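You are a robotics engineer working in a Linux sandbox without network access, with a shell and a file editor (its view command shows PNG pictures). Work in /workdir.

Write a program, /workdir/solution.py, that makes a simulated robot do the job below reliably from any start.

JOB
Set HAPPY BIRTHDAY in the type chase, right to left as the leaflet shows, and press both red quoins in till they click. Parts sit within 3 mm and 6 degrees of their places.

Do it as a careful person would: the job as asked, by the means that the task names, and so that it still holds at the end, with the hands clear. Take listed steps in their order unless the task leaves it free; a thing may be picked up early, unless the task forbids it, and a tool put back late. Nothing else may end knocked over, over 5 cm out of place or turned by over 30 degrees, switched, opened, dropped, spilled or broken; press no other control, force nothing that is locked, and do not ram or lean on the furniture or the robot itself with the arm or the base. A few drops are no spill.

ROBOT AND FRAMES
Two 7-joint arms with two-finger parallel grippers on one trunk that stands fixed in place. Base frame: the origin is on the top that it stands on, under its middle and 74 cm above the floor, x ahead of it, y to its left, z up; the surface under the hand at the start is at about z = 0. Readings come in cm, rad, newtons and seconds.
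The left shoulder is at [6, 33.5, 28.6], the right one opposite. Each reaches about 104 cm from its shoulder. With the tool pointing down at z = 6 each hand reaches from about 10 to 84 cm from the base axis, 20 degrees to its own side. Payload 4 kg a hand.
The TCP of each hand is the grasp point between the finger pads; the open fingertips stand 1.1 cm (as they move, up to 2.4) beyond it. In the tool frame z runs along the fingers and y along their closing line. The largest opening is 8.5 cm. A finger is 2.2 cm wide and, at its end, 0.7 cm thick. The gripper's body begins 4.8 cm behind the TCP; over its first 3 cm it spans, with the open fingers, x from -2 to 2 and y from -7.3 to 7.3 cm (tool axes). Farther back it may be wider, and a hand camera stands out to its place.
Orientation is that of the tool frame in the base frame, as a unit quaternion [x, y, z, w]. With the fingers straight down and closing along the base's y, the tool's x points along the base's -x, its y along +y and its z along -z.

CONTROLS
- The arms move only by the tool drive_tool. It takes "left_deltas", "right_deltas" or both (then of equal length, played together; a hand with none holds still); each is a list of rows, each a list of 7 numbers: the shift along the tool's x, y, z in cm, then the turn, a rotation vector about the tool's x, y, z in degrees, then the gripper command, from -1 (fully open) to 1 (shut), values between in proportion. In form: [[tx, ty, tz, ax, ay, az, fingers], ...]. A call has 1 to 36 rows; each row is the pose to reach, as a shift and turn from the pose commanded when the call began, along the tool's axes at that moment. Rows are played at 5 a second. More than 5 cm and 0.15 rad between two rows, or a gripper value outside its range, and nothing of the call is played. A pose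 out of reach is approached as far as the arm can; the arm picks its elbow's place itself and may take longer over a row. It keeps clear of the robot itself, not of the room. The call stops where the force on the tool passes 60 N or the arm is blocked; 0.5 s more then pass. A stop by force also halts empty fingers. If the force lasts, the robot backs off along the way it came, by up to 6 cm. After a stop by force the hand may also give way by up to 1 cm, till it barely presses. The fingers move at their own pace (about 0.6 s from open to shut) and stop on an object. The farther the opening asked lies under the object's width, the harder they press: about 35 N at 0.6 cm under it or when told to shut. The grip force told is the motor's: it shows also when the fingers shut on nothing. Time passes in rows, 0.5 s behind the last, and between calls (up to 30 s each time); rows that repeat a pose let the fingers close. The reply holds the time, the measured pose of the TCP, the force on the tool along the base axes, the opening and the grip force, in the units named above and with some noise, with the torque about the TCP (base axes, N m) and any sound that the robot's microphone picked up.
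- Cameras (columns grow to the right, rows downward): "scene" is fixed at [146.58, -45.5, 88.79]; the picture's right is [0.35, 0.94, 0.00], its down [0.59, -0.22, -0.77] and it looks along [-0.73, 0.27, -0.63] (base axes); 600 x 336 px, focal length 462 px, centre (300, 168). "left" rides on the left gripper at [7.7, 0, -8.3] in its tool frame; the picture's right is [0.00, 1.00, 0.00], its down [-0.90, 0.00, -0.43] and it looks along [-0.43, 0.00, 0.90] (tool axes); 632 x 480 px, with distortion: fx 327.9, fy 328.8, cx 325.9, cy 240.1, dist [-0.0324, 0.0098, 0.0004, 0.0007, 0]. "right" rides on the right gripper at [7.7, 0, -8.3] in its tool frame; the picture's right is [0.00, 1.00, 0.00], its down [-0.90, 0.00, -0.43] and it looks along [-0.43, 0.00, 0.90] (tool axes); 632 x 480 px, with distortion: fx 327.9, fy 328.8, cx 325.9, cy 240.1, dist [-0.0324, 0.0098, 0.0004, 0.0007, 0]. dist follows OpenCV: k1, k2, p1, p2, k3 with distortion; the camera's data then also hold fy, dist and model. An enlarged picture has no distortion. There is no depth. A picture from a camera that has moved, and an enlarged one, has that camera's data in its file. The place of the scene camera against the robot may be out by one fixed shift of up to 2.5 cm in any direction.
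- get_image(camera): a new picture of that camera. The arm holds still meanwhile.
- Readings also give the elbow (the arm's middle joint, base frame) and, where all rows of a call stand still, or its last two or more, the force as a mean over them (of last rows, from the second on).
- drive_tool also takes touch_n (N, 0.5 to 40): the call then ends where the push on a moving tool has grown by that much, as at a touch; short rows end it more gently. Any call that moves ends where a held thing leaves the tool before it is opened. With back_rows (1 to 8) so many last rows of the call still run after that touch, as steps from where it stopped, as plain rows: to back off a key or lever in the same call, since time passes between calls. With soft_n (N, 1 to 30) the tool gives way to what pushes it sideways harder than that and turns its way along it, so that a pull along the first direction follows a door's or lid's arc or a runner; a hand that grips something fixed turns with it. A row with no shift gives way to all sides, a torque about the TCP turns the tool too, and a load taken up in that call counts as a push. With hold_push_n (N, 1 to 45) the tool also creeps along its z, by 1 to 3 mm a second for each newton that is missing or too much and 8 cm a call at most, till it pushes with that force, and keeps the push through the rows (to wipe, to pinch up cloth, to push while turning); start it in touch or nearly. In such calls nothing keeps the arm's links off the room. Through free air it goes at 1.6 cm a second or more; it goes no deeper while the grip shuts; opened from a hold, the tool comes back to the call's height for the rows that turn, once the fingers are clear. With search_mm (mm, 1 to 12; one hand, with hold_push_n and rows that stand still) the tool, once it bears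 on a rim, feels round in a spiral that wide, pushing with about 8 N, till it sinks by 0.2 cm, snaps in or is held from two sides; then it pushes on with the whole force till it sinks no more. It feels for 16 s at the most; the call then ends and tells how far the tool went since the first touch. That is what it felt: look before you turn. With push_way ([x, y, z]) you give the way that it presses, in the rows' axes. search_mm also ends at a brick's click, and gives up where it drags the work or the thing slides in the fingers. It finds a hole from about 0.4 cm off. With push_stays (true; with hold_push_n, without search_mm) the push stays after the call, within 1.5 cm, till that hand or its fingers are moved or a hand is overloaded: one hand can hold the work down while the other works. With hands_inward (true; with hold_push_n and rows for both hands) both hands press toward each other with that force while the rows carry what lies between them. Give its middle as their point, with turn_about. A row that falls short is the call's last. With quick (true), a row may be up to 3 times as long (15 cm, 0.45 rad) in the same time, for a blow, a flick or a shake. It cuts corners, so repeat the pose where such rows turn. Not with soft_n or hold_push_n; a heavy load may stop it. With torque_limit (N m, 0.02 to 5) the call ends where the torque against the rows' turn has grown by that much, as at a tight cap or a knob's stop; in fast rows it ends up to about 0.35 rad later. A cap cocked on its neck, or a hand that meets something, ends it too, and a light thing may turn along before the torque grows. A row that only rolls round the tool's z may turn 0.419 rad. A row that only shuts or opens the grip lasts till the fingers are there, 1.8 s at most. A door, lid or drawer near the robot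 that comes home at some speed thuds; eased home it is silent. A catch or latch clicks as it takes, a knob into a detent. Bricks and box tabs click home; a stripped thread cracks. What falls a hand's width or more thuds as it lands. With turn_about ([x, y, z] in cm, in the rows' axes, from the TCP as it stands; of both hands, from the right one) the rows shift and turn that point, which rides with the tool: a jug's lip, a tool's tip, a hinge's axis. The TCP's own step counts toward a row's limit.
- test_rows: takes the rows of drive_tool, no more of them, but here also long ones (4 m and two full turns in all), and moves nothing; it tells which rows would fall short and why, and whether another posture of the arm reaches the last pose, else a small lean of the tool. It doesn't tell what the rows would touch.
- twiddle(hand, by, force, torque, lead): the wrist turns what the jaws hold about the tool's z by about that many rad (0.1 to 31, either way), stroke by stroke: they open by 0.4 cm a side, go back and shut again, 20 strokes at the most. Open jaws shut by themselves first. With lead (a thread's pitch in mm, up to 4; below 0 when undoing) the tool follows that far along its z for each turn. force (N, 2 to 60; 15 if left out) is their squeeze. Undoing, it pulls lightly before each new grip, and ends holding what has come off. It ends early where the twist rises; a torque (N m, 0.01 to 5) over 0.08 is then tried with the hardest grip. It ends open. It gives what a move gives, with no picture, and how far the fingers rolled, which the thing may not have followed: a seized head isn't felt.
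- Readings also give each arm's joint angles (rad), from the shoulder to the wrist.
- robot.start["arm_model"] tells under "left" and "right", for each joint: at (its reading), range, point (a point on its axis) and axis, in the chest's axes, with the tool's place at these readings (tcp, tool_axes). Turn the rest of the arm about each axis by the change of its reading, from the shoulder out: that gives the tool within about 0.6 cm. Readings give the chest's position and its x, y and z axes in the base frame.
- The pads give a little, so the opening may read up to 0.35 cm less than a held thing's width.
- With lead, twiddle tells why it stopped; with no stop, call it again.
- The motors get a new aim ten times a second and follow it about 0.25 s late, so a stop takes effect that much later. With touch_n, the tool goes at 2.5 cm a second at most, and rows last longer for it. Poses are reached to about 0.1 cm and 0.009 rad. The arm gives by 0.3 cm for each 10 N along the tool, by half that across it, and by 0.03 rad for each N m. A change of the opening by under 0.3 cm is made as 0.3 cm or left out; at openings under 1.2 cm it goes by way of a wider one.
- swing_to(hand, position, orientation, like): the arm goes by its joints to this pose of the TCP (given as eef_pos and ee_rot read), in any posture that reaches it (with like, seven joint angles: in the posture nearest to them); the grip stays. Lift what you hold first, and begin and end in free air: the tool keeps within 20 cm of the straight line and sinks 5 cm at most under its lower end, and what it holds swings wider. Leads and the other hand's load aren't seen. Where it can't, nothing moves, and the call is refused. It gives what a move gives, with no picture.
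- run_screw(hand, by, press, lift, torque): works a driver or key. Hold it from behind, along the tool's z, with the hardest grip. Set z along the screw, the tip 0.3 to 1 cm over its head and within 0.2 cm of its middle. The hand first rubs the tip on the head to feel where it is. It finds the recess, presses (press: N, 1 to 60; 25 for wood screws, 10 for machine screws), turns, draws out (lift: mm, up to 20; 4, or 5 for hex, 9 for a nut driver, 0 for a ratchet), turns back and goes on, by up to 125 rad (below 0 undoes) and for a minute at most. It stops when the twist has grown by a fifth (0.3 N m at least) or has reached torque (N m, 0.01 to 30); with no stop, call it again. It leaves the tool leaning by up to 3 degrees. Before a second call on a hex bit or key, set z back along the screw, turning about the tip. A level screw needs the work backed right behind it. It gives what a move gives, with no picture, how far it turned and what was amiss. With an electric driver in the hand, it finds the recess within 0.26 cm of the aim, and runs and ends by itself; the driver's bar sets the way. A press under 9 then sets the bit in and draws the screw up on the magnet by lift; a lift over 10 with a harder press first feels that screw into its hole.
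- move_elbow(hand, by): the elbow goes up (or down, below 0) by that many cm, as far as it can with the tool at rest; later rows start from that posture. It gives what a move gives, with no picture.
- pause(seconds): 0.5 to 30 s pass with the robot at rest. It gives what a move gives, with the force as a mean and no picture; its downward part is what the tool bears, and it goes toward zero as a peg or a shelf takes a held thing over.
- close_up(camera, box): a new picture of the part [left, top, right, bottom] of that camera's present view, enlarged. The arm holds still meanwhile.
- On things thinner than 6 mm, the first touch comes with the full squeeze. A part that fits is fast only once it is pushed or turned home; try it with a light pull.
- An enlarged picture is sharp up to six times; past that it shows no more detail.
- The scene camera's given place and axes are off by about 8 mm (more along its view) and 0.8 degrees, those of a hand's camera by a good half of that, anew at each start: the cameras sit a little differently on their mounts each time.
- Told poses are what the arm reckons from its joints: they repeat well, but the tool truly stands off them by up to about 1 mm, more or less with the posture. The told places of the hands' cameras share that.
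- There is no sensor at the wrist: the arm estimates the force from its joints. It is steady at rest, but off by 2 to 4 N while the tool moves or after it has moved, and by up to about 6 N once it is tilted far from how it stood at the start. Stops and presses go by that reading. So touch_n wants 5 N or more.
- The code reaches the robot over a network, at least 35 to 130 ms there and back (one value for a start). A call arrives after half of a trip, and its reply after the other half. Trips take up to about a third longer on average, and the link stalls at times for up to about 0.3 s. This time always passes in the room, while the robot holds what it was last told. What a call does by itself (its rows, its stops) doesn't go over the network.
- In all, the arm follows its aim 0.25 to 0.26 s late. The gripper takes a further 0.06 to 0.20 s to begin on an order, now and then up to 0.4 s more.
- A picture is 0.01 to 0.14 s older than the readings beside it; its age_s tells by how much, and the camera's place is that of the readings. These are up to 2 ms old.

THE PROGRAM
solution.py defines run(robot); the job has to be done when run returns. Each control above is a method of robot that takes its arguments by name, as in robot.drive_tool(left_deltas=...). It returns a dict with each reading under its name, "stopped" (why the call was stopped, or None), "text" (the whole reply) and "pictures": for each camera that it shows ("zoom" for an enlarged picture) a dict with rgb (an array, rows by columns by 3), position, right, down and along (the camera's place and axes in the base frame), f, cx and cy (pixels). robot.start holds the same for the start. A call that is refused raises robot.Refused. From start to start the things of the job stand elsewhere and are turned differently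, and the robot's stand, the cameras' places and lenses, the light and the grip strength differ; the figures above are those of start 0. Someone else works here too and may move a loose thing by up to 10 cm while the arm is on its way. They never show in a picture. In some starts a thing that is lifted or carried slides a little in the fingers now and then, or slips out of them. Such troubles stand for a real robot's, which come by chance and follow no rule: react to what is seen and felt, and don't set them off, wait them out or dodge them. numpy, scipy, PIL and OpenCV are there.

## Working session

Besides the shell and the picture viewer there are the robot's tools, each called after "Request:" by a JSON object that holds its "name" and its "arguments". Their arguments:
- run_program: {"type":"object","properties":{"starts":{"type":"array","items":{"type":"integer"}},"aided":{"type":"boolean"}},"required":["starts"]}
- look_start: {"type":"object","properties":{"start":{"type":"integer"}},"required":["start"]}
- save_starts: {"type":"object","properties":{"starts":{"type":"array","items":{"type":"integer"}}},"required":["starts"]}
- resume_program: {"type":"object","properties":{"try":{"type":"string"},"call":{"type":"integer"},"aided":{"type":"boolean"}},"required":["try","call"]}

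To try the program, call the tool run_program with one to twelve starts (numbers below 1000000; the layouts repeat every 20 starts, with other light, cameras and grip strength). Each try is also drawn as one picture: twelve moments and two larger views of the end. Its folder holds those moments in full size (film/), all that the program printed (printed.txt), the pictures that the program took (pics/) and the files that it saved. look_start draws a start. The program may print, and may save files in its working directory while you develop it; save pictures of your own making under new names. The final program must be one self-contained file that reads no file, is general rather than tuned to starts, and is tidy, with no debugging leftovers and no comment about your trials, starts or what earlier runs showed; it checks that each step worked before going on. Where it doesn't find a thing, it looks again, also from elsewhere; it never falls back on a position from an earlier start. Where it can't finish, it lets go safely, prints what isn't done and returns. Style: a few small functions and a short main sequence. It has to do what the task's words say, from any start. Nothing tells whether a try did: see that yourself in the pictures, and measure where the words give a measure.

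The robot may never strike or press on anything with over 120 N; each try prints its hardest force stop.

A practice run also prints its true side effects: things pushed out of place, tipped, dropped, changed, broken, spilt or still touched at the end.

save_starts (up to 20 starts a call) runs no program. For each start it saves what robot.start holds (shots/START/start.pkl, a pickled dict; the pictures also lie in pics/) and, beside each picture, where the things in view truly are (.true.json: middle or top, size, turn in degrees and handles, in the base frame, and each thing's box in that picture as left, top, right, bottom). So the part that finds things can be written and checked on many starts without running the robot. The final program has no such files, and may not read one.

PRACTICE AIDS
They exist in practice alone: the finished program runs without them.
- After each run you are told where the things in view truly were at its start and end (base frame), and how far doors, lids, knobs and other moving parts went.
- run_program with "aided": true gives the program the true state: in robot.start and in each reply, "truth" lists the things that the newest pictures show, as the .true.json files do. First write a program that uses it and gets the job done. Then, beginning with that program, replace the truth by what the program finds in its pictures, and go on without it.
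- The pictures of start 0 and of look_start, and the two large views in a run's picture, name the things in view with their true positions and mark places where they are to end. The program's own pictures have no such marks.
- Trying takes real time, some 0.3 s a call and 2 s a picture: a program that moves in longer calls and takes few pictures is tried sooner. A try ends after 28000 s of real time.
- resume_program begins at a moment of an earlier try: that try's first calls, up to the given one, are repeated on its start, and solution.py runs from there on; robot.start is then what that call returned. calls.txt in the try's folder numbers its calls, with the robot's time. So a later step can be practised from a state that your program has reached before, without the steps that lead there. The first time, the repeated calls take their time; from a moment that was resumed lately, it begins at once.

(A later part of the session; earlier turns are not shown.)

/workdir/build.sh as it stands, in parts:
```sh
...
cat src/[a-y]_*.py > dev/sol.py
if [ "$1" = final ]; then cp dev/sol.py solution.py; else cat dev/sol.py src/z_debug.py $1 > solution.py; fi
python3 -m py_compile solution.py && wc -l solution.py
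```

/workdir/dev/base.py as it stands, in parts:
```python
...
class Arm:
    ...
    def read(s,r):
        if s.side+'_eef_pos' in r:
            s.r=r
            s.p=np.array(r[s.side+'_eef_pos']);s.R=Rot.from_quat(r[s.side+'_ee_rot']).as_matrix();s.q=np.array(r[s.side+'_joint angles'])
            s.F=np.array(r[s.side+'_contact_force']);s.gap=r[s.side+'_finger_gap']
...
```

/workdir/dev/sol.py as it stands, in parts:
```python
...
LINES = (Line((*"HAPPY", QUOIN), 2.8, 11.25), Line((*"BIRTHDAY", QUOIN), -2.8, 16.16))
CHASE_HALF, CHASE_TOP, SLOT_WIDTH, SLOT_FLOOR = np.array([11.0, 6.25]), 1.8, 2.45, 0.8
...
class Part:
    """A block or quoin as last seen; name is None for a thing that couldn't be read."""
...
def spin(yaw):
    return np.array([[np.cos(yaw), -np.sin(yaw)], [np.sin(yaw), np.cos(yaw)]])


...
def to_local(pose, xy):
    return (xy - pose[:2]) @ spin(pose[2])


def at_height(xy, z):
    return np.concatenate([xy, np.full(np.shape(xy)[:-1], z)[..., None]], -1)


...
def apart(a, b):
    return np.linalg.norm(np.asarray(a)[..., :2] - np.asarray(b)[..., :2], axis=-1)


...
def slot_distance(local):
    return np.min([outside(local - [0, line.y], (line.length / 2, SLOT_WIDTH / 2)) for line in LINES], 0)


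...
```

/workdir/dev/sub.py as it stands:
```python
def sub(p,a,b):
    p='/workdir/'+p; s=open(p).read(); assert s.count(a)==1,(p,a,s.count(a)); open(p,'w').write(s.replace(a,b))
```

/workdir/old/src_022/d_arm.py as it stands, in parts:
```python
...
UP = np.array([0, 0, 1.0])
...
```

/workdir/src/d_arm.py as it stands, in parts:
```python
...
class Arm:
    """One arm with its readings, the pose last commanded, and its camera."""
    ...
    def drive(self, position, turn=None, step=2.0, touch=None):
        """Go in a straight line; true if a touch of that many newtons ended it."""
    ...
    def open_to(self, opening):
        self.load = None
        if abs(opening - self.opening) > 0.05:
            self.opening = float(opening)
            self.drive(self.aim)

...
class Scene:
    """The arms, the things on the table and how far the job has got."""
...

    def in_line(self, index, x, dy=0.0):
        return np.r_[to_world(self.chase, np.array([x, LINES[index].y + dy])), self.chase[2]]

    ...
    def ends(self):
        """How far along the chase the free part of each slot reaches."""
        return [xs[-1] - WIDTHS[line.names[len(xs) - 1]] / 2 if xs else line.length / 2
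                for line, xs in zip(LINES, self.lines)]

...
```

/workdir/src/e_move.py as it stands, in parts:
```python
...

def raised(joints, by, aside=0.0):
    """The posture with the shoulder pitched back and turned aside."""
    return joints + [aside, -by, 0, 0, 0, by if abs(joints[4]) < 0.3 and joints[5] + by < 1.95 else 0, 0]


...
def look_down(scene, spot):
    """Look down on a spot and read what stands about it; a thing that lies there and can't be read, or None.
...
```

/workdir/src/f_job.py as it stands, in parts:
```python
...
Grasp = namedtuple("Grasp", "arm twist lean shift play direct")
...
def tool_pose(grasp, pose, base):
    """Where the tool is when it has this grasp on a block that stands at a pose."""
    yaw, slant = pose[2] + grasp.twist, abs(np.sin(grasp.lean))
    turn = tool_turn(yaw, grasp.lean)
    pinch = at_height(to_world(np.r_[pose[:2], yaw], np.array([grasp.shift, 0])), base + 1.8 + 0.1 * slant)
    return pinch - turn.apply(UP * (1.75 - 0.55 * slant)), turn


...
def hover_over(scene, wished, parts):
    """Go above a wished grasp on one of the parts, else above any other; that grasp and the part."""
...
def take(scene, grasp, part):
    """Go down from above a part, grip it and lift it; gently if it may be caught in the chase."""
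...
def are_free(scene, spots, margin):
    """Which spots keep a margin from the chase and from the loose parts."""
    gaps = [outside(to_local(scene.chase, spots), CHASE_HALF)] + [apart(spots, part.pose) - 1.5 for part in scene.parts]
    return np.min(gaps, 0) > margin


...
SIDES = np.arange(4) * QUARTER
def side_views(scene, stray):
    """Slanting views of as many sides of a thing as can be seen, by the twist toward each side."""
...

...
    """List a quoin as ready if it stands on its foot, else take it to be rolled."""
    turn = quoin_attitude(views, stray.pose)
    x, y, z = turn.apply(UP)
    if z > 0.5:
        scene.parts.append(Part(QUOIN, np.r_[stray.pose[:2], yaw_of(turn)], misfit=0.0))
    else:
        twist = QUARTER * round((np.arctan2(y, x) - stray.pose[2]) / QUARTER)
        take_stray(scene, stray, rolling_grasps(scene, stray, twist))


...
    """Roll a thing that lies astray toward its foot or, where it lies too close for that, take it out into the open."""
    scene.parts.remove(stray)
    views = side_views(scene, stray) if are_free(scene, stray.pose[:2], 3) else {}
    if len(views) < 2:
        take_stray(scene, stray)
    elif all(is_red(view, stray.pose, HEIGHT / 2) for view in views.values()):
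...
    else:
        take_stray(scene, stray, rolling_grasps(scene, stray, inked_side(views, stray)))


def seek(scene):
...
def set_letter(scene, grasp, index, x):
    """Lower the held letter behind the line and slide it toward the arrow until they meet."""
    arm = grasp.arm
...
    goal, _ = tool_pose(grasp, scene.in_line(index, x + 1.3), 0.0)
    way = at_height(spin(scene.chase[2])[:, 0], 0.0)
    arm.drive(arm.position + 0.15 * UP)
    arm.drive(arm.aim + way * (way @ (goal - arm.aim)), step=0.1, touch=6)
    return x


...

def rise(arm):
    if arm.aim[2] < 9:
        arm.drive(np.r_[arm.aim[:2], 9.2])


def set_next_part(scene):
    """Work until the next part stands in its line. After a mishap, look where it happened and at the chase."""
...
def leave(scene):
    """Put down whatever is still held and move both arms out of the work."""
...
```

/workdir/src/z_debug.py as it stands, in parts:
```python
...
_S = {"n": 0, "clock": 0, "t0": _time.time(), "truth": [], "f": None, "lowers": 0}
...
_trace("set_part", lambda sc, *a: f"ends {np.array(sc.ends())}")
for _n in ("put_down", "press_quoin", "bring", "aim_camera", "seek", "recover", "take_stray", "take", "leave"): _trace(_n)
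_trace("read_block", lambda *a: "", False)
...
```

```bash
cd /workdir && python3 - <<'EOF'
exec(open('dev/sub.py').read())
sub('src/f_job.py', '''def recover_quoin(scene, stray, views):''', '''def fish_out(scene, stray):
    """Take a thing that lies flat in a slot by its ends, with the fingers' corners; if need be, draw it clear first."""
    x, y = to_local(scene.chase, stray.pose[:2])
    index, room = int(y < 0), stray.half[0] + 1.5
    lacking = np.clip(x, room - LINES[index].length / 2, scene.ends()[index] - room) - x
    grasps = [Grasp(arm, twist, lean, 0.0, 0.9, False)
              for arm, twist, lean in itertools.product(scene.arms, SIDES[1::2], (0.7, -0.7))]
    grasp, _ = hover_over(scene, grasps, [replace(stray, half=np.zeros(2)) if lacking else stray])
    if lacking:
        grasp.arm.open_to(0)
        grasp.arm.drive(tool_pose(grasp, stray.pose, SLOT_FLOOR)[0], step=0.25, touch=6)
        grasp.arm.drive(grasp.arm.aim - 0.15 * UP)
        grasp.arm.drive(grasp.arm.aim + scene.along() * (lacking + np.sign(lacking)), step=0.2, touch=15)
        rise(grasp.arm)
    else:
        take(scene, grasp, replace(stray, base=SLOT_FLOOR))


def recover_quoin(scene, stray, views):''')
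sub('src/f_job.py', '''    """Roll a thing that lies astray toward its foot or, where it lies too close for that, take it out into the open."""
    scene.parts.remove(stray)
    views = side_views(scene, stray) if are_free(scene, stray.pose[:2], 3) else {}
    if len(views) < 2:
''', '''    """Roll a thing that lies astray toward its foot or, where it lies too close for that, take it out into the open.

    In a slot, grips across the slot and along it take turns.
    """
    scene.parts.remove(stray)
    views = side_views(scene, stray) if are_free(scene, stray.pose[:2], 3) else {}
    tries = sum(apart(stray.pose, earlier) < 4 for earlier in scene.tried)
    if tries % 2 and slot_distance(to_local(scene.chase, stray.pose[:2])) < 0:
        fish_out(scene, stray)
    elif len(views) < 2:
''')
sub('src/f_job.py', '''    way = at_height(spin(scene.chase[2])[:, 0], 0.0)
    arm.drive(arm.position + 0.15 * UP)
    arm.drive(arm.aim + way * (way @ (goal - arm.aim)), step=0.1, touch=6)
''', '''    arm.drive(arm.position + 0.15 * UP)
    arm.drive(arm.aim + scene.along() * (scene.along() @ (goal - arm.aim)), step=0.1, touch=6)
''')
sub('src/d_arm.py', '''    def in_line(self, index, x, dy=0.0):''', '''    def along(self):
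        """The direction of the slots, toward the arrows."""
        return at_height(spin(self.chase[2])[:, 0], 0.0)

    def in_line(self, index, x, dy=0.0):''')
sub('src/f_job.py', '''def rise(arm):
    if arm.aim[2] < 9:
        arm.drive(np.r_[arm.aim[:2], 9.2])


''', '')
sub('src/e_move.py', '''def raised(joints, by, aside=0.0):''', '''def rise(arm):
    if arm.aim[2] < 9:
        arm.drive(np.r_[arm.aim[:2], 9.2])


def raised(joints, by, aside=0.0):''')
sub('src/z_debug.py', '"take_stray"', '"take_stray", "fish_out"')
EOF
cat > dev/mkresume.py <<'EOF'
import sys,base64,zlib
run,n,parts=sys.argv[1],sys.argv[2],int(sys.argv[3])
b=base64.b64encode(zlib.compress(open(f'/workdir/runs/{run}/state{n}.pkl','rb').read())).decode()
open('/tmp/resume.py','w').write(f'''
import base64 as _b, zlib as _z
_STATE = _pickle.loads(_z.decompress(_b.b64decode("{b}")))
def _run(robot):
    d = _STATE; sc = Scene.__new__(Scene); sc.__dict__.update(d); sc.arms = []
    for a in d["arms"]:
        arm = Arm.__new__(Arm); arm.__dict__.update(a); arm.robot = robot; sc.arms.append(arm)
    sc.arm = sc.arms[d["arm"]]; sc.parts = [Part(**p) for p in d["parts"]]; _S["scene"] = sc
    sc.tried, sc.visited = [], []
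    try:
        rise(sc.arm); look_down(sc, sc.arm.position); look_down(sc, sc.chase)
        for _ in range({parts}): set_next_part(sc)
    except Trouble as t: print("Not done", t)
    leave(sc)
''')
EOF
ls runs/027_start149/*.pkl runs/027_start155/*.pkl | tr '\n' ' '; dev/lg 027_start149 | grep "DROP I" -A3 | cut -c1-250; dev/lg 027_start155 | grep "DROP I" -A3 | cut -c1-250;  sed -n '660,668p' runs/027_start149/calls.txt | cut -c1-160
```

```text
runs/027_start149/state1003.pkl runs/027_start149/state1015.pkl runs/027_start149/state1027.pkl runs/027_start149/state1039.pkl runs/027_start149/state1051.pkl runs/027_start149/state1063.pkl runs/027_start149/state1075.pkl runs/027_start149/state1087.pkl runs/027_start149/state148.pkl runs/027_start149/state250.pkl runs/027_start149/state272.pkl runs/027_start149/state337.pkl runs/027_start149/state457.pkl runs/027_start149/state664.pkl runs/027_start149/state683.pkl runs/027_start149/state71.pkl runs/027_start149/state719.pkl runs/027_start149/state740.pkl runs/027_start149/state761.pkl runs/027_start149/state782.pkl runs/027_start149/state803.pkl runs/027_start149/state824.pkl runs/027_start149/state845.pkl runs/027_start149/state866.pkl runs/027_start149/state887.pkl runs/027_start149/state908.pkl runs/027_start149/state929.pkl runs/027_start149/state943.pkl runs/027_start149/state955.pkl runs/027_start149/state967.pkl runs/027_start149/state979.pkl runs/027_start149/state991.pkl runs/027_start155/state1015.pkl runs/027_start155/state1034.pkl runs/027_start155/state1053.pkl runs/027_start155/state1073.pkl runs/027_start155/state1093.pkl runs/027_start155/state1114.pkl runs/027_start155/state1135.pkl runs/027_start155/state1156.pkl runs/027_start155/state1170.pkl runs/027_start155/state1182.pkl runs/027_start155/state1194.pkl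 runs/027_start155/state1206.pkl runs/027_start155/state1218.pkl runs/027_start155/state1222.pkl runs/027_start155/state150.pkl runs/027_start155/state286.pkl runs/027_start155/state361.pkl runs/027_start155/state447.pkl runs/027_start155/state52.pkl runs/027_start155/state569.pkl runs/027_start155/state738.pkl runs/027_start155/state760.pkl runs/027_start155/state781.pkl runs/027_start155/state800.pkl runs/027_start155/state818.pkl runs/027_start155/state837.pkl runs/027_start155/state858.pkl runs/027_start155/state877.pkl runs/027_start155/state895.pkl runs/027_start155/state916.pkl runs/027_start155/state937.pkl runs/027_start155/state956.pkl runs/027_start155/state976.pkl runs/027_start155/state995.pkl [ 457  641.8   455] DROP I at [-2.59 -0.33]
[ 457  641.8   455] TROUBLE the part slipped out of the fingers (on purpose) [54.02 -6.19  9.11]
[ 459  643.4   456]   TRUTH [('a block', [46.6, -18.9, 1.2], -23.0, 180), ('p block', [54.3, -3.2, 2.0], 0.0, 0), ('p block', [55.9, -3.2, 2.0], 0.0, 0), ('y block', [41.6, -15.4, 1.2], 91.0, 90), ('i block', [50.1, -6.4
[ 459  643.4   456] > aim_camera  [54.02 -6.19  9.11] 26
[ 569  870.0   578] DROP I at [ 4.65 -2.57]
[ 569  870.0   578] TROUBLE the part slipped out of the fingers (on purpose) [59.76 -8.58  9.12]
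[ 571  871.6   579]   TRUTH [('b block', [62.2, -8.8, 2.0], 0.0, 0), ('i block', [60.6, -8.7, 2.3], -179.0, 145), ('y block', [35.4, -7.0, 1.0], -154.0, 90), ('red quoin', [39.6, -13.0, 1.0], 90.0, 90)]
[ 571  871.6   579] > aim_camera  [59.76 -8.58  9.12] 26
660 1020.7 s drive_tool
661 1022.5 s drive_tool
662 1024.1 s pause
663 1024.2 s get_image
664 1026.5 s swing_to
665 1027.8 s drive_tool
666 1027.8 s get_image
667 1028.0 s close_up
668 1030.1 s swing_to
```

```bash
cd /workdir && wc -l src/*.py && cat build.sh
```

```text
  109 src/a_head.py
  158 src/b_view.py
  197 src/c_find.py
  217 src/d_arm.py
  216 src/e_move.py
  411 src/f_job.py
  115 src/z_debug.py
 1423 total
#!/bin/bash
# build.sh [final]
cd /workdir
cat src/[a-y]_*.py > dev/sol.py
if [ "$1" = final ]; then cp dev/sol.py solution.py; else cat dev/sol.py src/z_debug.py $1 > solution.py; fi
python3 -m py_compile solution.py && wc -l solution.py
```

```bash
cd /workdir && cat src/f_job.py
```

```text
# ---------------------------------------------------------------- taking parts

# twist: the tool's yaw against the block's; shift: along the fingers' width; play: what the opening has to spare.
Grasp = namedtuple("Grasp", "arm twist lean shift play direct")
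HOVER, TIGHT_ROOM, FARTHEST_ACROSS = 4.8 * UP, -1.0, 17.0


def tool_pose(grasp, pose, base):
    """Where the tool is when it has this grasp on a block that stands at a pose."""
    yaw, slant = pose[2] + grasp.twist, abs(np.sin(grasp.lean))
    turn = tool_turn(yaw, grasp.lean)
    pinch = at_height(to_world(np.r_[pose[:2], yaw], np.array([grasp.shift, 0])), base + 1.8 + 0.1 * slant)
    return pinch - turn.apply(UP * (1.75 - 0.55 * slant)), turn


def span(grasp, part):
    return 2 * np.abs([np.sin(grasp.twist), np.cos(grasp.twist)]) @ part.half


def hover_posture(grasp, pose, base):
    """The posture above a grasp, if both it and the grasp are in reach."""
    position, turn = tool_pose(grasp, pose, base)
    if position[1] * np.sign(grasp.arm.shoulder[1]) < -FARTHEST_ACROSS:
        return None
    low, high = (grasp.arm.posture(at, turn) for at in (position, position + HOVER))
    return None if low is None or high is None or np.abs(high - low).max() > 0.6 else high


def is_clear(scene, grasp, part, gap=0.15, room=0.15):
    """Whether the hand, open and shut, keeps this gap from the other things and this room from the leaflet."""
    joints = grasp.arm.posture(*tool_pose(grasp, part.pose, part.base))
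    hands = (grasp.arm.balls(joints, span(grasp, part) + play) for play in (grasp.play, -0.2))
    return joints is not None and all(
        scene.clearance(*hand, but=part) > gap and scene.room(*hand) > room for hand in hands)


def setting_grasps(scene):
    """Upright grasps that reach the next part's place, with the fingers clear of the side that meets the line."""
    index, name, x = scene.next_part()
    back = 1.25 - WIDTHS[name] / 2
    grasps = [Grasp(arm, twist, 0.0, -back * np.cos(twist), play, True)
              for arm, twist, play in itertools.product(scene.arms, (0, np.pi), (1.1, 0.6))]
    return [grasp for grasp in grasps if hover_posture(grasp, scene.in_line(index, x), SLOT_FLOOR) is not None]


def fetching_grasps(scene):
    """Any grasps that will do to carry a part to a better place."""
    twists, leans = np.radians(range(0, 360, 15)), np.radians([0, 15, 30, 42, 52, 60, -15, -32, -40, -47])
    holds = (0, 1.2), (0, 0.6), (0.6, 0.6), (-0.6, 0.6), (1.0, 0.6), (-1.0, 0.6)
    return [Grasp(arm, twist, lean, shift, play, False)
            for arm, twist, lean, (shift, play) in itertools.product(scene.arms, twists, leans, holds)]


def ranked(scene, grasps, parts, room=0.15):
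    """The pairs of grasp and part that are in reach and clear of other things, best first."""
    choices = []
    for grasp, part in itertools.product(grasps, parts):
        joints = hover_posture(grasp, part.pose, part.base)
        if joints is not None:
            awkward = 3 * abs(np.sin(2 * grasp.twist)) + abs(grasp.lean) + (grasp.play < 1) + 1.5 * part.base
            awkward += 0 if grasp.direct else 2 * grasp.shift ** 2
            choices.append((effort(scene, grasp.arm, joints, part.pose) + awkward, grasp, part))
    choices.sort(key=lambda choice: choice[0])
    yield from ((grasp, part) for _, grasp, part in choices if is_clear(scene, grasp, part, room=room))


def hover_over(scene, wished, parts):
    """Go above a wished grasp on one of the parts, else above any other; that grasp and the part."""
    others = fetching_grasps(scene)
    for grasps, room in ((wished, 0.15), (others, 0.15), (others, TIGHT_ROOM)):
        for grasp, part in itertools.islice(ranked(scene, grasps, parts, room), 40):
            position, turn = tool_pose(grasp, part.pose, part.base)
            trial = np.r_[position, np.cos(2 * yaw_of(turn)), np.sin(2 * yaw_of(turn))]
            fresh = sum(np.linalg.norm(trial - earlier) < 0.6 for earlier in scene.tried) < 2
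            if fresh and travel(scene, grasp.arm, hover_posture(grasp, part.pose, part.base)):
                scene.tried.append(trial)
                grasp.arm.open_to(span(grasp, part) + 2.2)
                return grasp, part
    for part in parts:
        part.name = None
    raise Trouble("no way was found to take the part")


def can_take(scene, grasp, part):
    arm = grasp.arm
    position, turn = tool_pose(grasp, part.pose, part.base)
    near = apart(position, arm.aim) < 3 and (turn * arm.turn.inv()).magnitude() < 0.3
    return near and is_clear(scene, grasp, part, 0.08, TIGHT_ROOM - 0.3) and arm.can_drive(position, turn)


def take(scene, grasp, part):
    """Go down from above a part, grip it and lift it; gently if it may be caught in the chase."""
    arm, opening = grasp.arm, span(grasp, part) + grasp.play
    position, turn = tool_pose(grasp, part.pose, part.base)
    arm.open_to(opening)
    arm.drive(position + 2 * UP, turn)
    if arm.drive(position, step=0.4, touch=7) and arm.position[2] > position[2] + 0.35:
        raise Trouble("the fingers met something on the way down")
    arm.open_to(0)
    askew = grasp.direct and abs(arm.gap - DEPTH) > 0.07
    if arm.gap < EMPTY_GAP or askew or part.base > 0 and arm.drive(arm.position + 1.5 * UP, step=0.25, touch=30):
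        arm.open_to(opening)
        raise Trouble("the part couldn't be gripped and lifted")
    arm.load = grasp, part
    scene.parts = [other for other in scene.parts if other is not part]
    arm.drive(position + HOVER)


def are_free(scene, spots, margin):
    """Which spots keep a margin from the chase and from the loose parts."""
    gaps = [outside(to_local(scene.chase, spots), CHASE_HALF)] + [apart(spots, part.pose) - 1.5 for part in scene.parts]
    return np.min(gaps, 0) > margin


def free_spots(scene):
    """Places of the table with room all round that haven't been tried yet, handiest first."""
    spots = MAP[::5, ::5][ndimage.distance_transform_edt(scene.table)[::5, ::5] * MAP_STEP > 4.5]
    spots = spots[are_free(scene, spots, 4.5) & (scene.visits(spots) == 0)]
    handy = np.abs(apart(spots, scene.arm.shoulder) - 50) < 17
    return spots[np.argsort(apart(spots, scene.arm.position) + 0.5 * apart(spots, scene.chase) + 100 * ~handy)]


def suits(scene, part):
    """Whether a part can go straight into the chase from where it stands or, if unread, be rolled any way."""
    needs = [setting_grasps(scene)] if part.name else [rolling_grasps(scene, part, twist) for twist in SIDES]
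    return all(any(ranked(scene, grasps, [part])) for grasps in needs)


def carry_to_free_spot(scene):
    """Carry the held part above a free spot, if possible one that suits what comes next; the part as it will stand."""
    arm, spots = scene.arm, free_spots(scene)[:120]
    grasp, part = arm.load
    twists = (0, -0.4, 0.4, -0.9, 0.9, -1.6, 1.6, -2.4, 2.4)
    for choosy, spot, twist in itertools.product((True, False), spots, twists):
        moved = replace(part, pose=np.r_[spot, yaw_of(arm.turn) - grasp.twist + twist], base=0.0, misfit=1.0)
        joints = hover_posture(grasp, moved.pose, 0.0)
        fits = joints is not None and (not choosy or suits(scene, moved)) and is_clear(scene, grasp, moved)
        if fits and travel(scene, arm, joints):
            scene.visited.append(spot)
            return moved
    raise Trouble("no place was found to put the part down")


def put_down(scene):
    """Put the held part on the table. One that was on its way into the chase has to be read again."""
    arm, (grasp, _) = scene.arm, scene.arm.load
    part = carry_to_free_spot(scene)
    position, _ = tool_pose(grasp, part.pose, 0.0)
    arm.drive(position + 3 * UP)
    touched = arm.drive(position - (0.1 if part.name else 1.0) * UP, step=0.4, touch=6)
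    if touched and arm.position[2] > position[2] + 1.8:
        raise Trouble("something stood where the part was to be put down")
    arm.open_to(arm.gap + 1.4)
    scene.parts.append(replace(part, name=None) if grasp.direct else part)
    arm.drive(position + HOVER)


# ---------------------------------------------------------------- putting right what lies astray

SIDES = np.arange(4) * QUARTER


def side_views(scene, stray):
    """Slanting views of as many sides of a thing as can be seen, by the twist toward each side."""
    views = {}
    for twist in SIDES:
        way = stray.pose[2] + twist
        slants = (way + np.pi, -0.45), (way, 1.0)
        if any(aim_camera(scene, stray.pose, 22, yaws=[yaw], leans=[lean]) for yaw, lean in slants):
            views[twist] = scene.arm.look()
    return views


def inked_side(views, stray):
    """The twist toward the side with the letter: the darkest one, or one that wasn't seen if the others are bare."""
    return min(SIDES, key=lambda twist: darkest_on_side(views[twist], stray, twist) if twist in views else 0.4)


def rolling_grasps(scene, stray, twist):
    """Leaning grasps on a lying block that bring one side up when they lean a quarter turn the other way."""
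    shift = np.abs([np.cos(twist), np.sin(twist)]) @ stray.half - 0.45
    return [Grasp(arm, twist + back, np.radians(lean), shift * np.cos(back), 1.2, False)
            for arm, (back, lean) in itertools.product(scene.arms, ((0, 60), (np.pi, -30)))]


def take_stray(scene, stray, rolling=()):
    """Take a thing as low down as the fingers get; by a rolling grasp, its top comes up as it is put down."""
    bases = (0.8, 2.15) if stray.base else (-0.7, -0.4, -0.25, 0.8)
    if any(covers(stray, part) for part in scene.set_parts()):
        bases = bases[1:]
    grasp, part = hover_over(scene, rolling, [replace(stray, base=base) for base in bases])
    take(scene, grasp, part)
    if grasp in rolling:
        grasp.arm.load = grasp._replace(lean=grasp.lean - np.sign(grasp.lean) * QUARTER), part


def fish_out(scene, stray):
    """Take a thing that lies flat in a slot by its ends, with the fingers' corners; if need be, draw it clear first."""
    x, y = to_local(scene.chase, stray.pose[:2])
    index, room = int(y < 0), stray.half[0] + 1.5
    lacking = np.clip(x, room - LINES[index].length / 2, scene.ends()[index] - room) - x
    grasps = [Grasp(arm, twist, lean, 0.0, 0.9, False)
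              for arm, twist, lean in itertools.product(scene.arms, SIDES[1::2], (0.7, -0.7))]
    grasp, _ = hover_over(scene, grasps, [replace(stray, half=np.zeros(2)) if lacking else stray])
    if lacking:
        grasp.arm.open_to(0)
        grasp.arm.drive(tool_pose(grasp, stray.pose, SLOT_FLOOR)[0], step=0.25, touch=6)
        grasp.arm.drive(grasp.arm.aim - 0.15 * UP)
        grasp.arm.drive(grasp.arm.aim + scene.along() * (lacking + np.sign(lacking)), step=0.2, touch=15)
        rise(grasp.arm)
    else:
        take(scene, grasp, replace(stray, base=SLOT_FLOOR))


def recover_quoin(scene, stray, views):
    """List a quoin as ready if it stands on its foot, else take it to be rolled."""
    turn = quoin_attitude(views, stray.pose)
    x, y, z = turn.apply(UP)
    if z > 0.5:
        scene.parts.append(Part(QUOIN, np.r_[stray.pose[:2], yaw_of(turn)], misfit=0.0))
    else:
        twist = QUARTER * round((np.arctan2(y, x) - stray.pose[2]) / QUARTER)
        take_stray(scene, stray, rolling_grasps(scene, stray, twist))


def recover(scene, stray):
    """Roll a thing that lies astray toward its foot or, where it lies too close for that, take it out into the open.

    In a slot, grips across the slot and along it take turns.
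    """
    scene.parts.remove(stray)
    views = side_views(scene, stray) if are_free(scene, stray.pose[:2], 3) else {}
    tries = sum(apart(stray.pose, earlier) < 4 for earlier in scene.tried)
    if tries % 2 and slot_distance(to_local(scene.chase, stray.pose[:2])) < 0:
        fish_out(scene, stray)
    elif len(views) < 2:
        take_stray(scene, stray)
    elif all(is_red(view, stray.pose, HEIGHT / 2) for view in views.values()):
        recover_quoin(scene, stray, views.values())
    else:
        take_stray(scene, stray, rolling_grasps(scene, stray, inked_side(views, stray)))


def seek(scene):
    """Look at the least known thing or part of the table. Pick up what lies on the chase or still can't be read."""
    regions = MAP[::40, ::40][scene.table[::40, ::40]]
    places = [(2.5, spot) for spot in regions if scene.inside(spot) > 8 and spot[0] > 10]
    places += [(-100 * part.base, part.pose) for part in scene.parts if not is_sure(part)]
    costs = [cost + scene.visits(spot) + apart(spot, scene.arm.position) / 25 for cost, spot in places]
    _, spot = places[np.argmin(costs)]
    stray = look_down(scene, spot)
    if stray and (stray.base or scene.visits(stray.pose) > 1):
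        recover(scene, stray)


# ---------------------------------------------------------------- setting parts

# Nudges along and across a slot, in the order in which they are tried.
SIDEWAYS = [(0, dy) for dy in (0, 0.1, -0.1, 0.2, -0.2, 0.05, -0.05, 0.3, -0.3)]
ALL_ROUND = sorted([(dx, dy) for dx in (0, -0.1, 0.1, -0.2, 0.2, -0.3, 0.3) for _, dy in SIDEWAYS[:5]],
                   key=np.linalg.norm)


def lower_into_slot(scene, grasp, index, x, nudges, above):
    """Feel the held part into the slot from some height above its seat, trying a little aside if it won't go."""
    arm, on_letter = grasp.arm, np.inf
    for dx, dy in nudges:
        if dx >= on_letter:
            continue
        seat, turn = tool_pose(grasp, scene.in_line(index, x + dx, arm.sideways + dy), SLOT_FLOOR)
        arm.drive(seat + above * UP, turn)
        arm.drive(seat - 0.5 * UP, step=0.25, touch=7)
        short = arm.position - seat
        if short[2] < 0.58:
            arm.sideways += dy + spin(scene.chase[2])[:, 1] @ short[:2] / 2
            return x + dx
        if short[2] > 1.5:
            on_letter = dx
        arm.drive(seat + above * UP)
    raise Trouble("the part didn't go into the slot")


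def set_letter(scene, grasp, index, x):
    """Lower the held letter behind the line and slide it toward the arrow until they meet."""
    arm = grasp.arm
    lower_into_slot(scene, grasp, index, x - 0.7, SIDEWAYS, 1.7)
    goal, _ = tool_pose(grasp, scene.in_line(index, x + 1.3), 0.0)
    arm.drive(arm.position + 0.15 * UP)
    arm.drive(arm.aim + scene.along() * (scene.along() @ (goal - arm.aim)), step=0.1, touch=6)
    return x


def set_quoin(scene, grasp, index):
    """Lower the held quoin into the middle of the gap that the letters leave."""
    return lower_into_slot(scene, grasp, index, (scene.ends()[index] - LINES[index].length / 2) / 2, ALL_ROUND, 2.7)


def press_quoin(scene, index):
    """Press on the line's quoin with shut fingers, harder and harder until it clicks."""
    arm = scene.arm
    for aside in (0.55, 0.85):
        if arm.clicked:
            return
        top = at_height(scene.in_line(index, aside - LINES[index].length / 2)[:2], SLOT_FLOOR + HEIGHT + FINGERTIP)
        arm.open_to(0)
        arm.drive(top + UP)
        arm.drive(top - 0.6 * UP, step=0.25, touch=6)
        while not arm.clicked and np.linalg.norm(arm.force) < 50 and arm.aim[2] > top[2] - 4.5:
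            arm.drive(arm.aim - 0.2 * UP)
        arm.drive(top + HOVER)
    if not arm.clicked:
        raise Trouble("the quoin didn't click")


def set_part(scene, grasp):
    """Carry the held part to the chase, set it, see that it stands there, and press it home if it is a quoin."""
    arm, (index, name, x) = grasp.arm, scene.next_part()
    joints = hover_posture(grasp, scene.in_line(index, x), SLOT_FLOOR)
    if joints is None or not travel(scene, arm, joints):
        raise Trouble("no way was found to the chase")
    if not measure_chase(scene, arm.look()):
        raise Trouble("the chase's edges weren't seen")
    arm.clicked = False
    x = set_quoin(scene, grasp, index) if name == QUOIN else set_letter(scene, grasp, index, x)
    arm.open_to(DEPTH + 1.0)
    arm.drive(arm.aim + HOVER)
    pose = seen_in_slot(arm.look(), Part(name, scene.in_line(index, x)))
    if pose is None:
        raise Trouble(f"the {name} isn't in its place")
    if name == QUOIN:
        press_quoin(scene, index)
    scene.lines[index].append(to_local(scene.chase, pose[:2])[0])


def bring(scene, name):
    """Hover over a part with this name, measure it afresh and take it; set it if it could be taken upright."""
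    grasp, expected = hover_over(scene, setting_grasps(scene), [part for part in scene.parts if part.name == name])
    fresh = observe(scene, grasp.arm.look(), expected.pose)
    expected.name = None
    part = next((part for part in fresh if part.name == name and can_take(scene, grasp, part)), None)
    if part:
        take(scene, grasp, part)
        if grasp.direct:
            set_part(scene, grasp)


# ---------------------------------------------------------------- the job

STEPS_FOR_A_PART = 80


def set_next_part(scene):
    """Work until the next part stands in its line. After a mishap, look where it happened and at the chase."""
    count = len(scene.set_parts())
    scene.tried, scene.visited, places, reason = [], [], [], "it wasn't found"
    for _ in range(STEPS_FOR_A_PART):
        _, name, _ = scene.next_part()
        try:
            if places:
                rise(scene.arm)
            if scene.arm.load:
                put_down(scene)
            elif places:
                look_down(scene, places.pop(0))
            elif any(part.base for part in scene.parts) or all(part.name != name for part in scene.parts):
                seek(scene)
            else:
                bring(scene, name)
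        except Trouble as trouble:
            places, reason = [scene.arm.position, scene.chase], trouble
            scene.doubts_quoins |= name == QUOIN
        if len(scene.set_parts()) > count:
            return
    raise Trouble(f"the {name} couldn't be set: {reason}")


def let_go(arm):
    """Lower the held part onto whatever is under it."""
    arm.drive(np.r_[arm.aim[:2], 2.0], step=0.4, touch=6)
    arm.open_to(arm.gap + 1.4)
    rise(arm)


def leave(scene):
    """Put down whatever is still held and move both arms out of the work."""
    with suppress(Trouble):
        rise(scene.arm)
        if scene.arm.load:
            put_down(scene)
    with suppress(Trouble):
        if scene.arm.load:
            let_go(scene.arm)
    for arm in scene.arms:
        with suppress(Trouble):
            park(scene, arm)


def run(robot):
    scene = Scene(robot)
    names = [name for line in LINES for name in line.names]
    try:
        survey(scene)
        for arm in sorted(scene.arms, key=lambda arm: apart(arm.shoulder, scene.leaflet)):
            calibrate(scene, arm)
        for _ in names:
            set_next_part(scene)
    except (Trouble, robot.Refused) as trouble:
        print(f"Not done ({trouble}). Still to set:", *names[len(scene.set_parts()):])
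    leave(scene)
```

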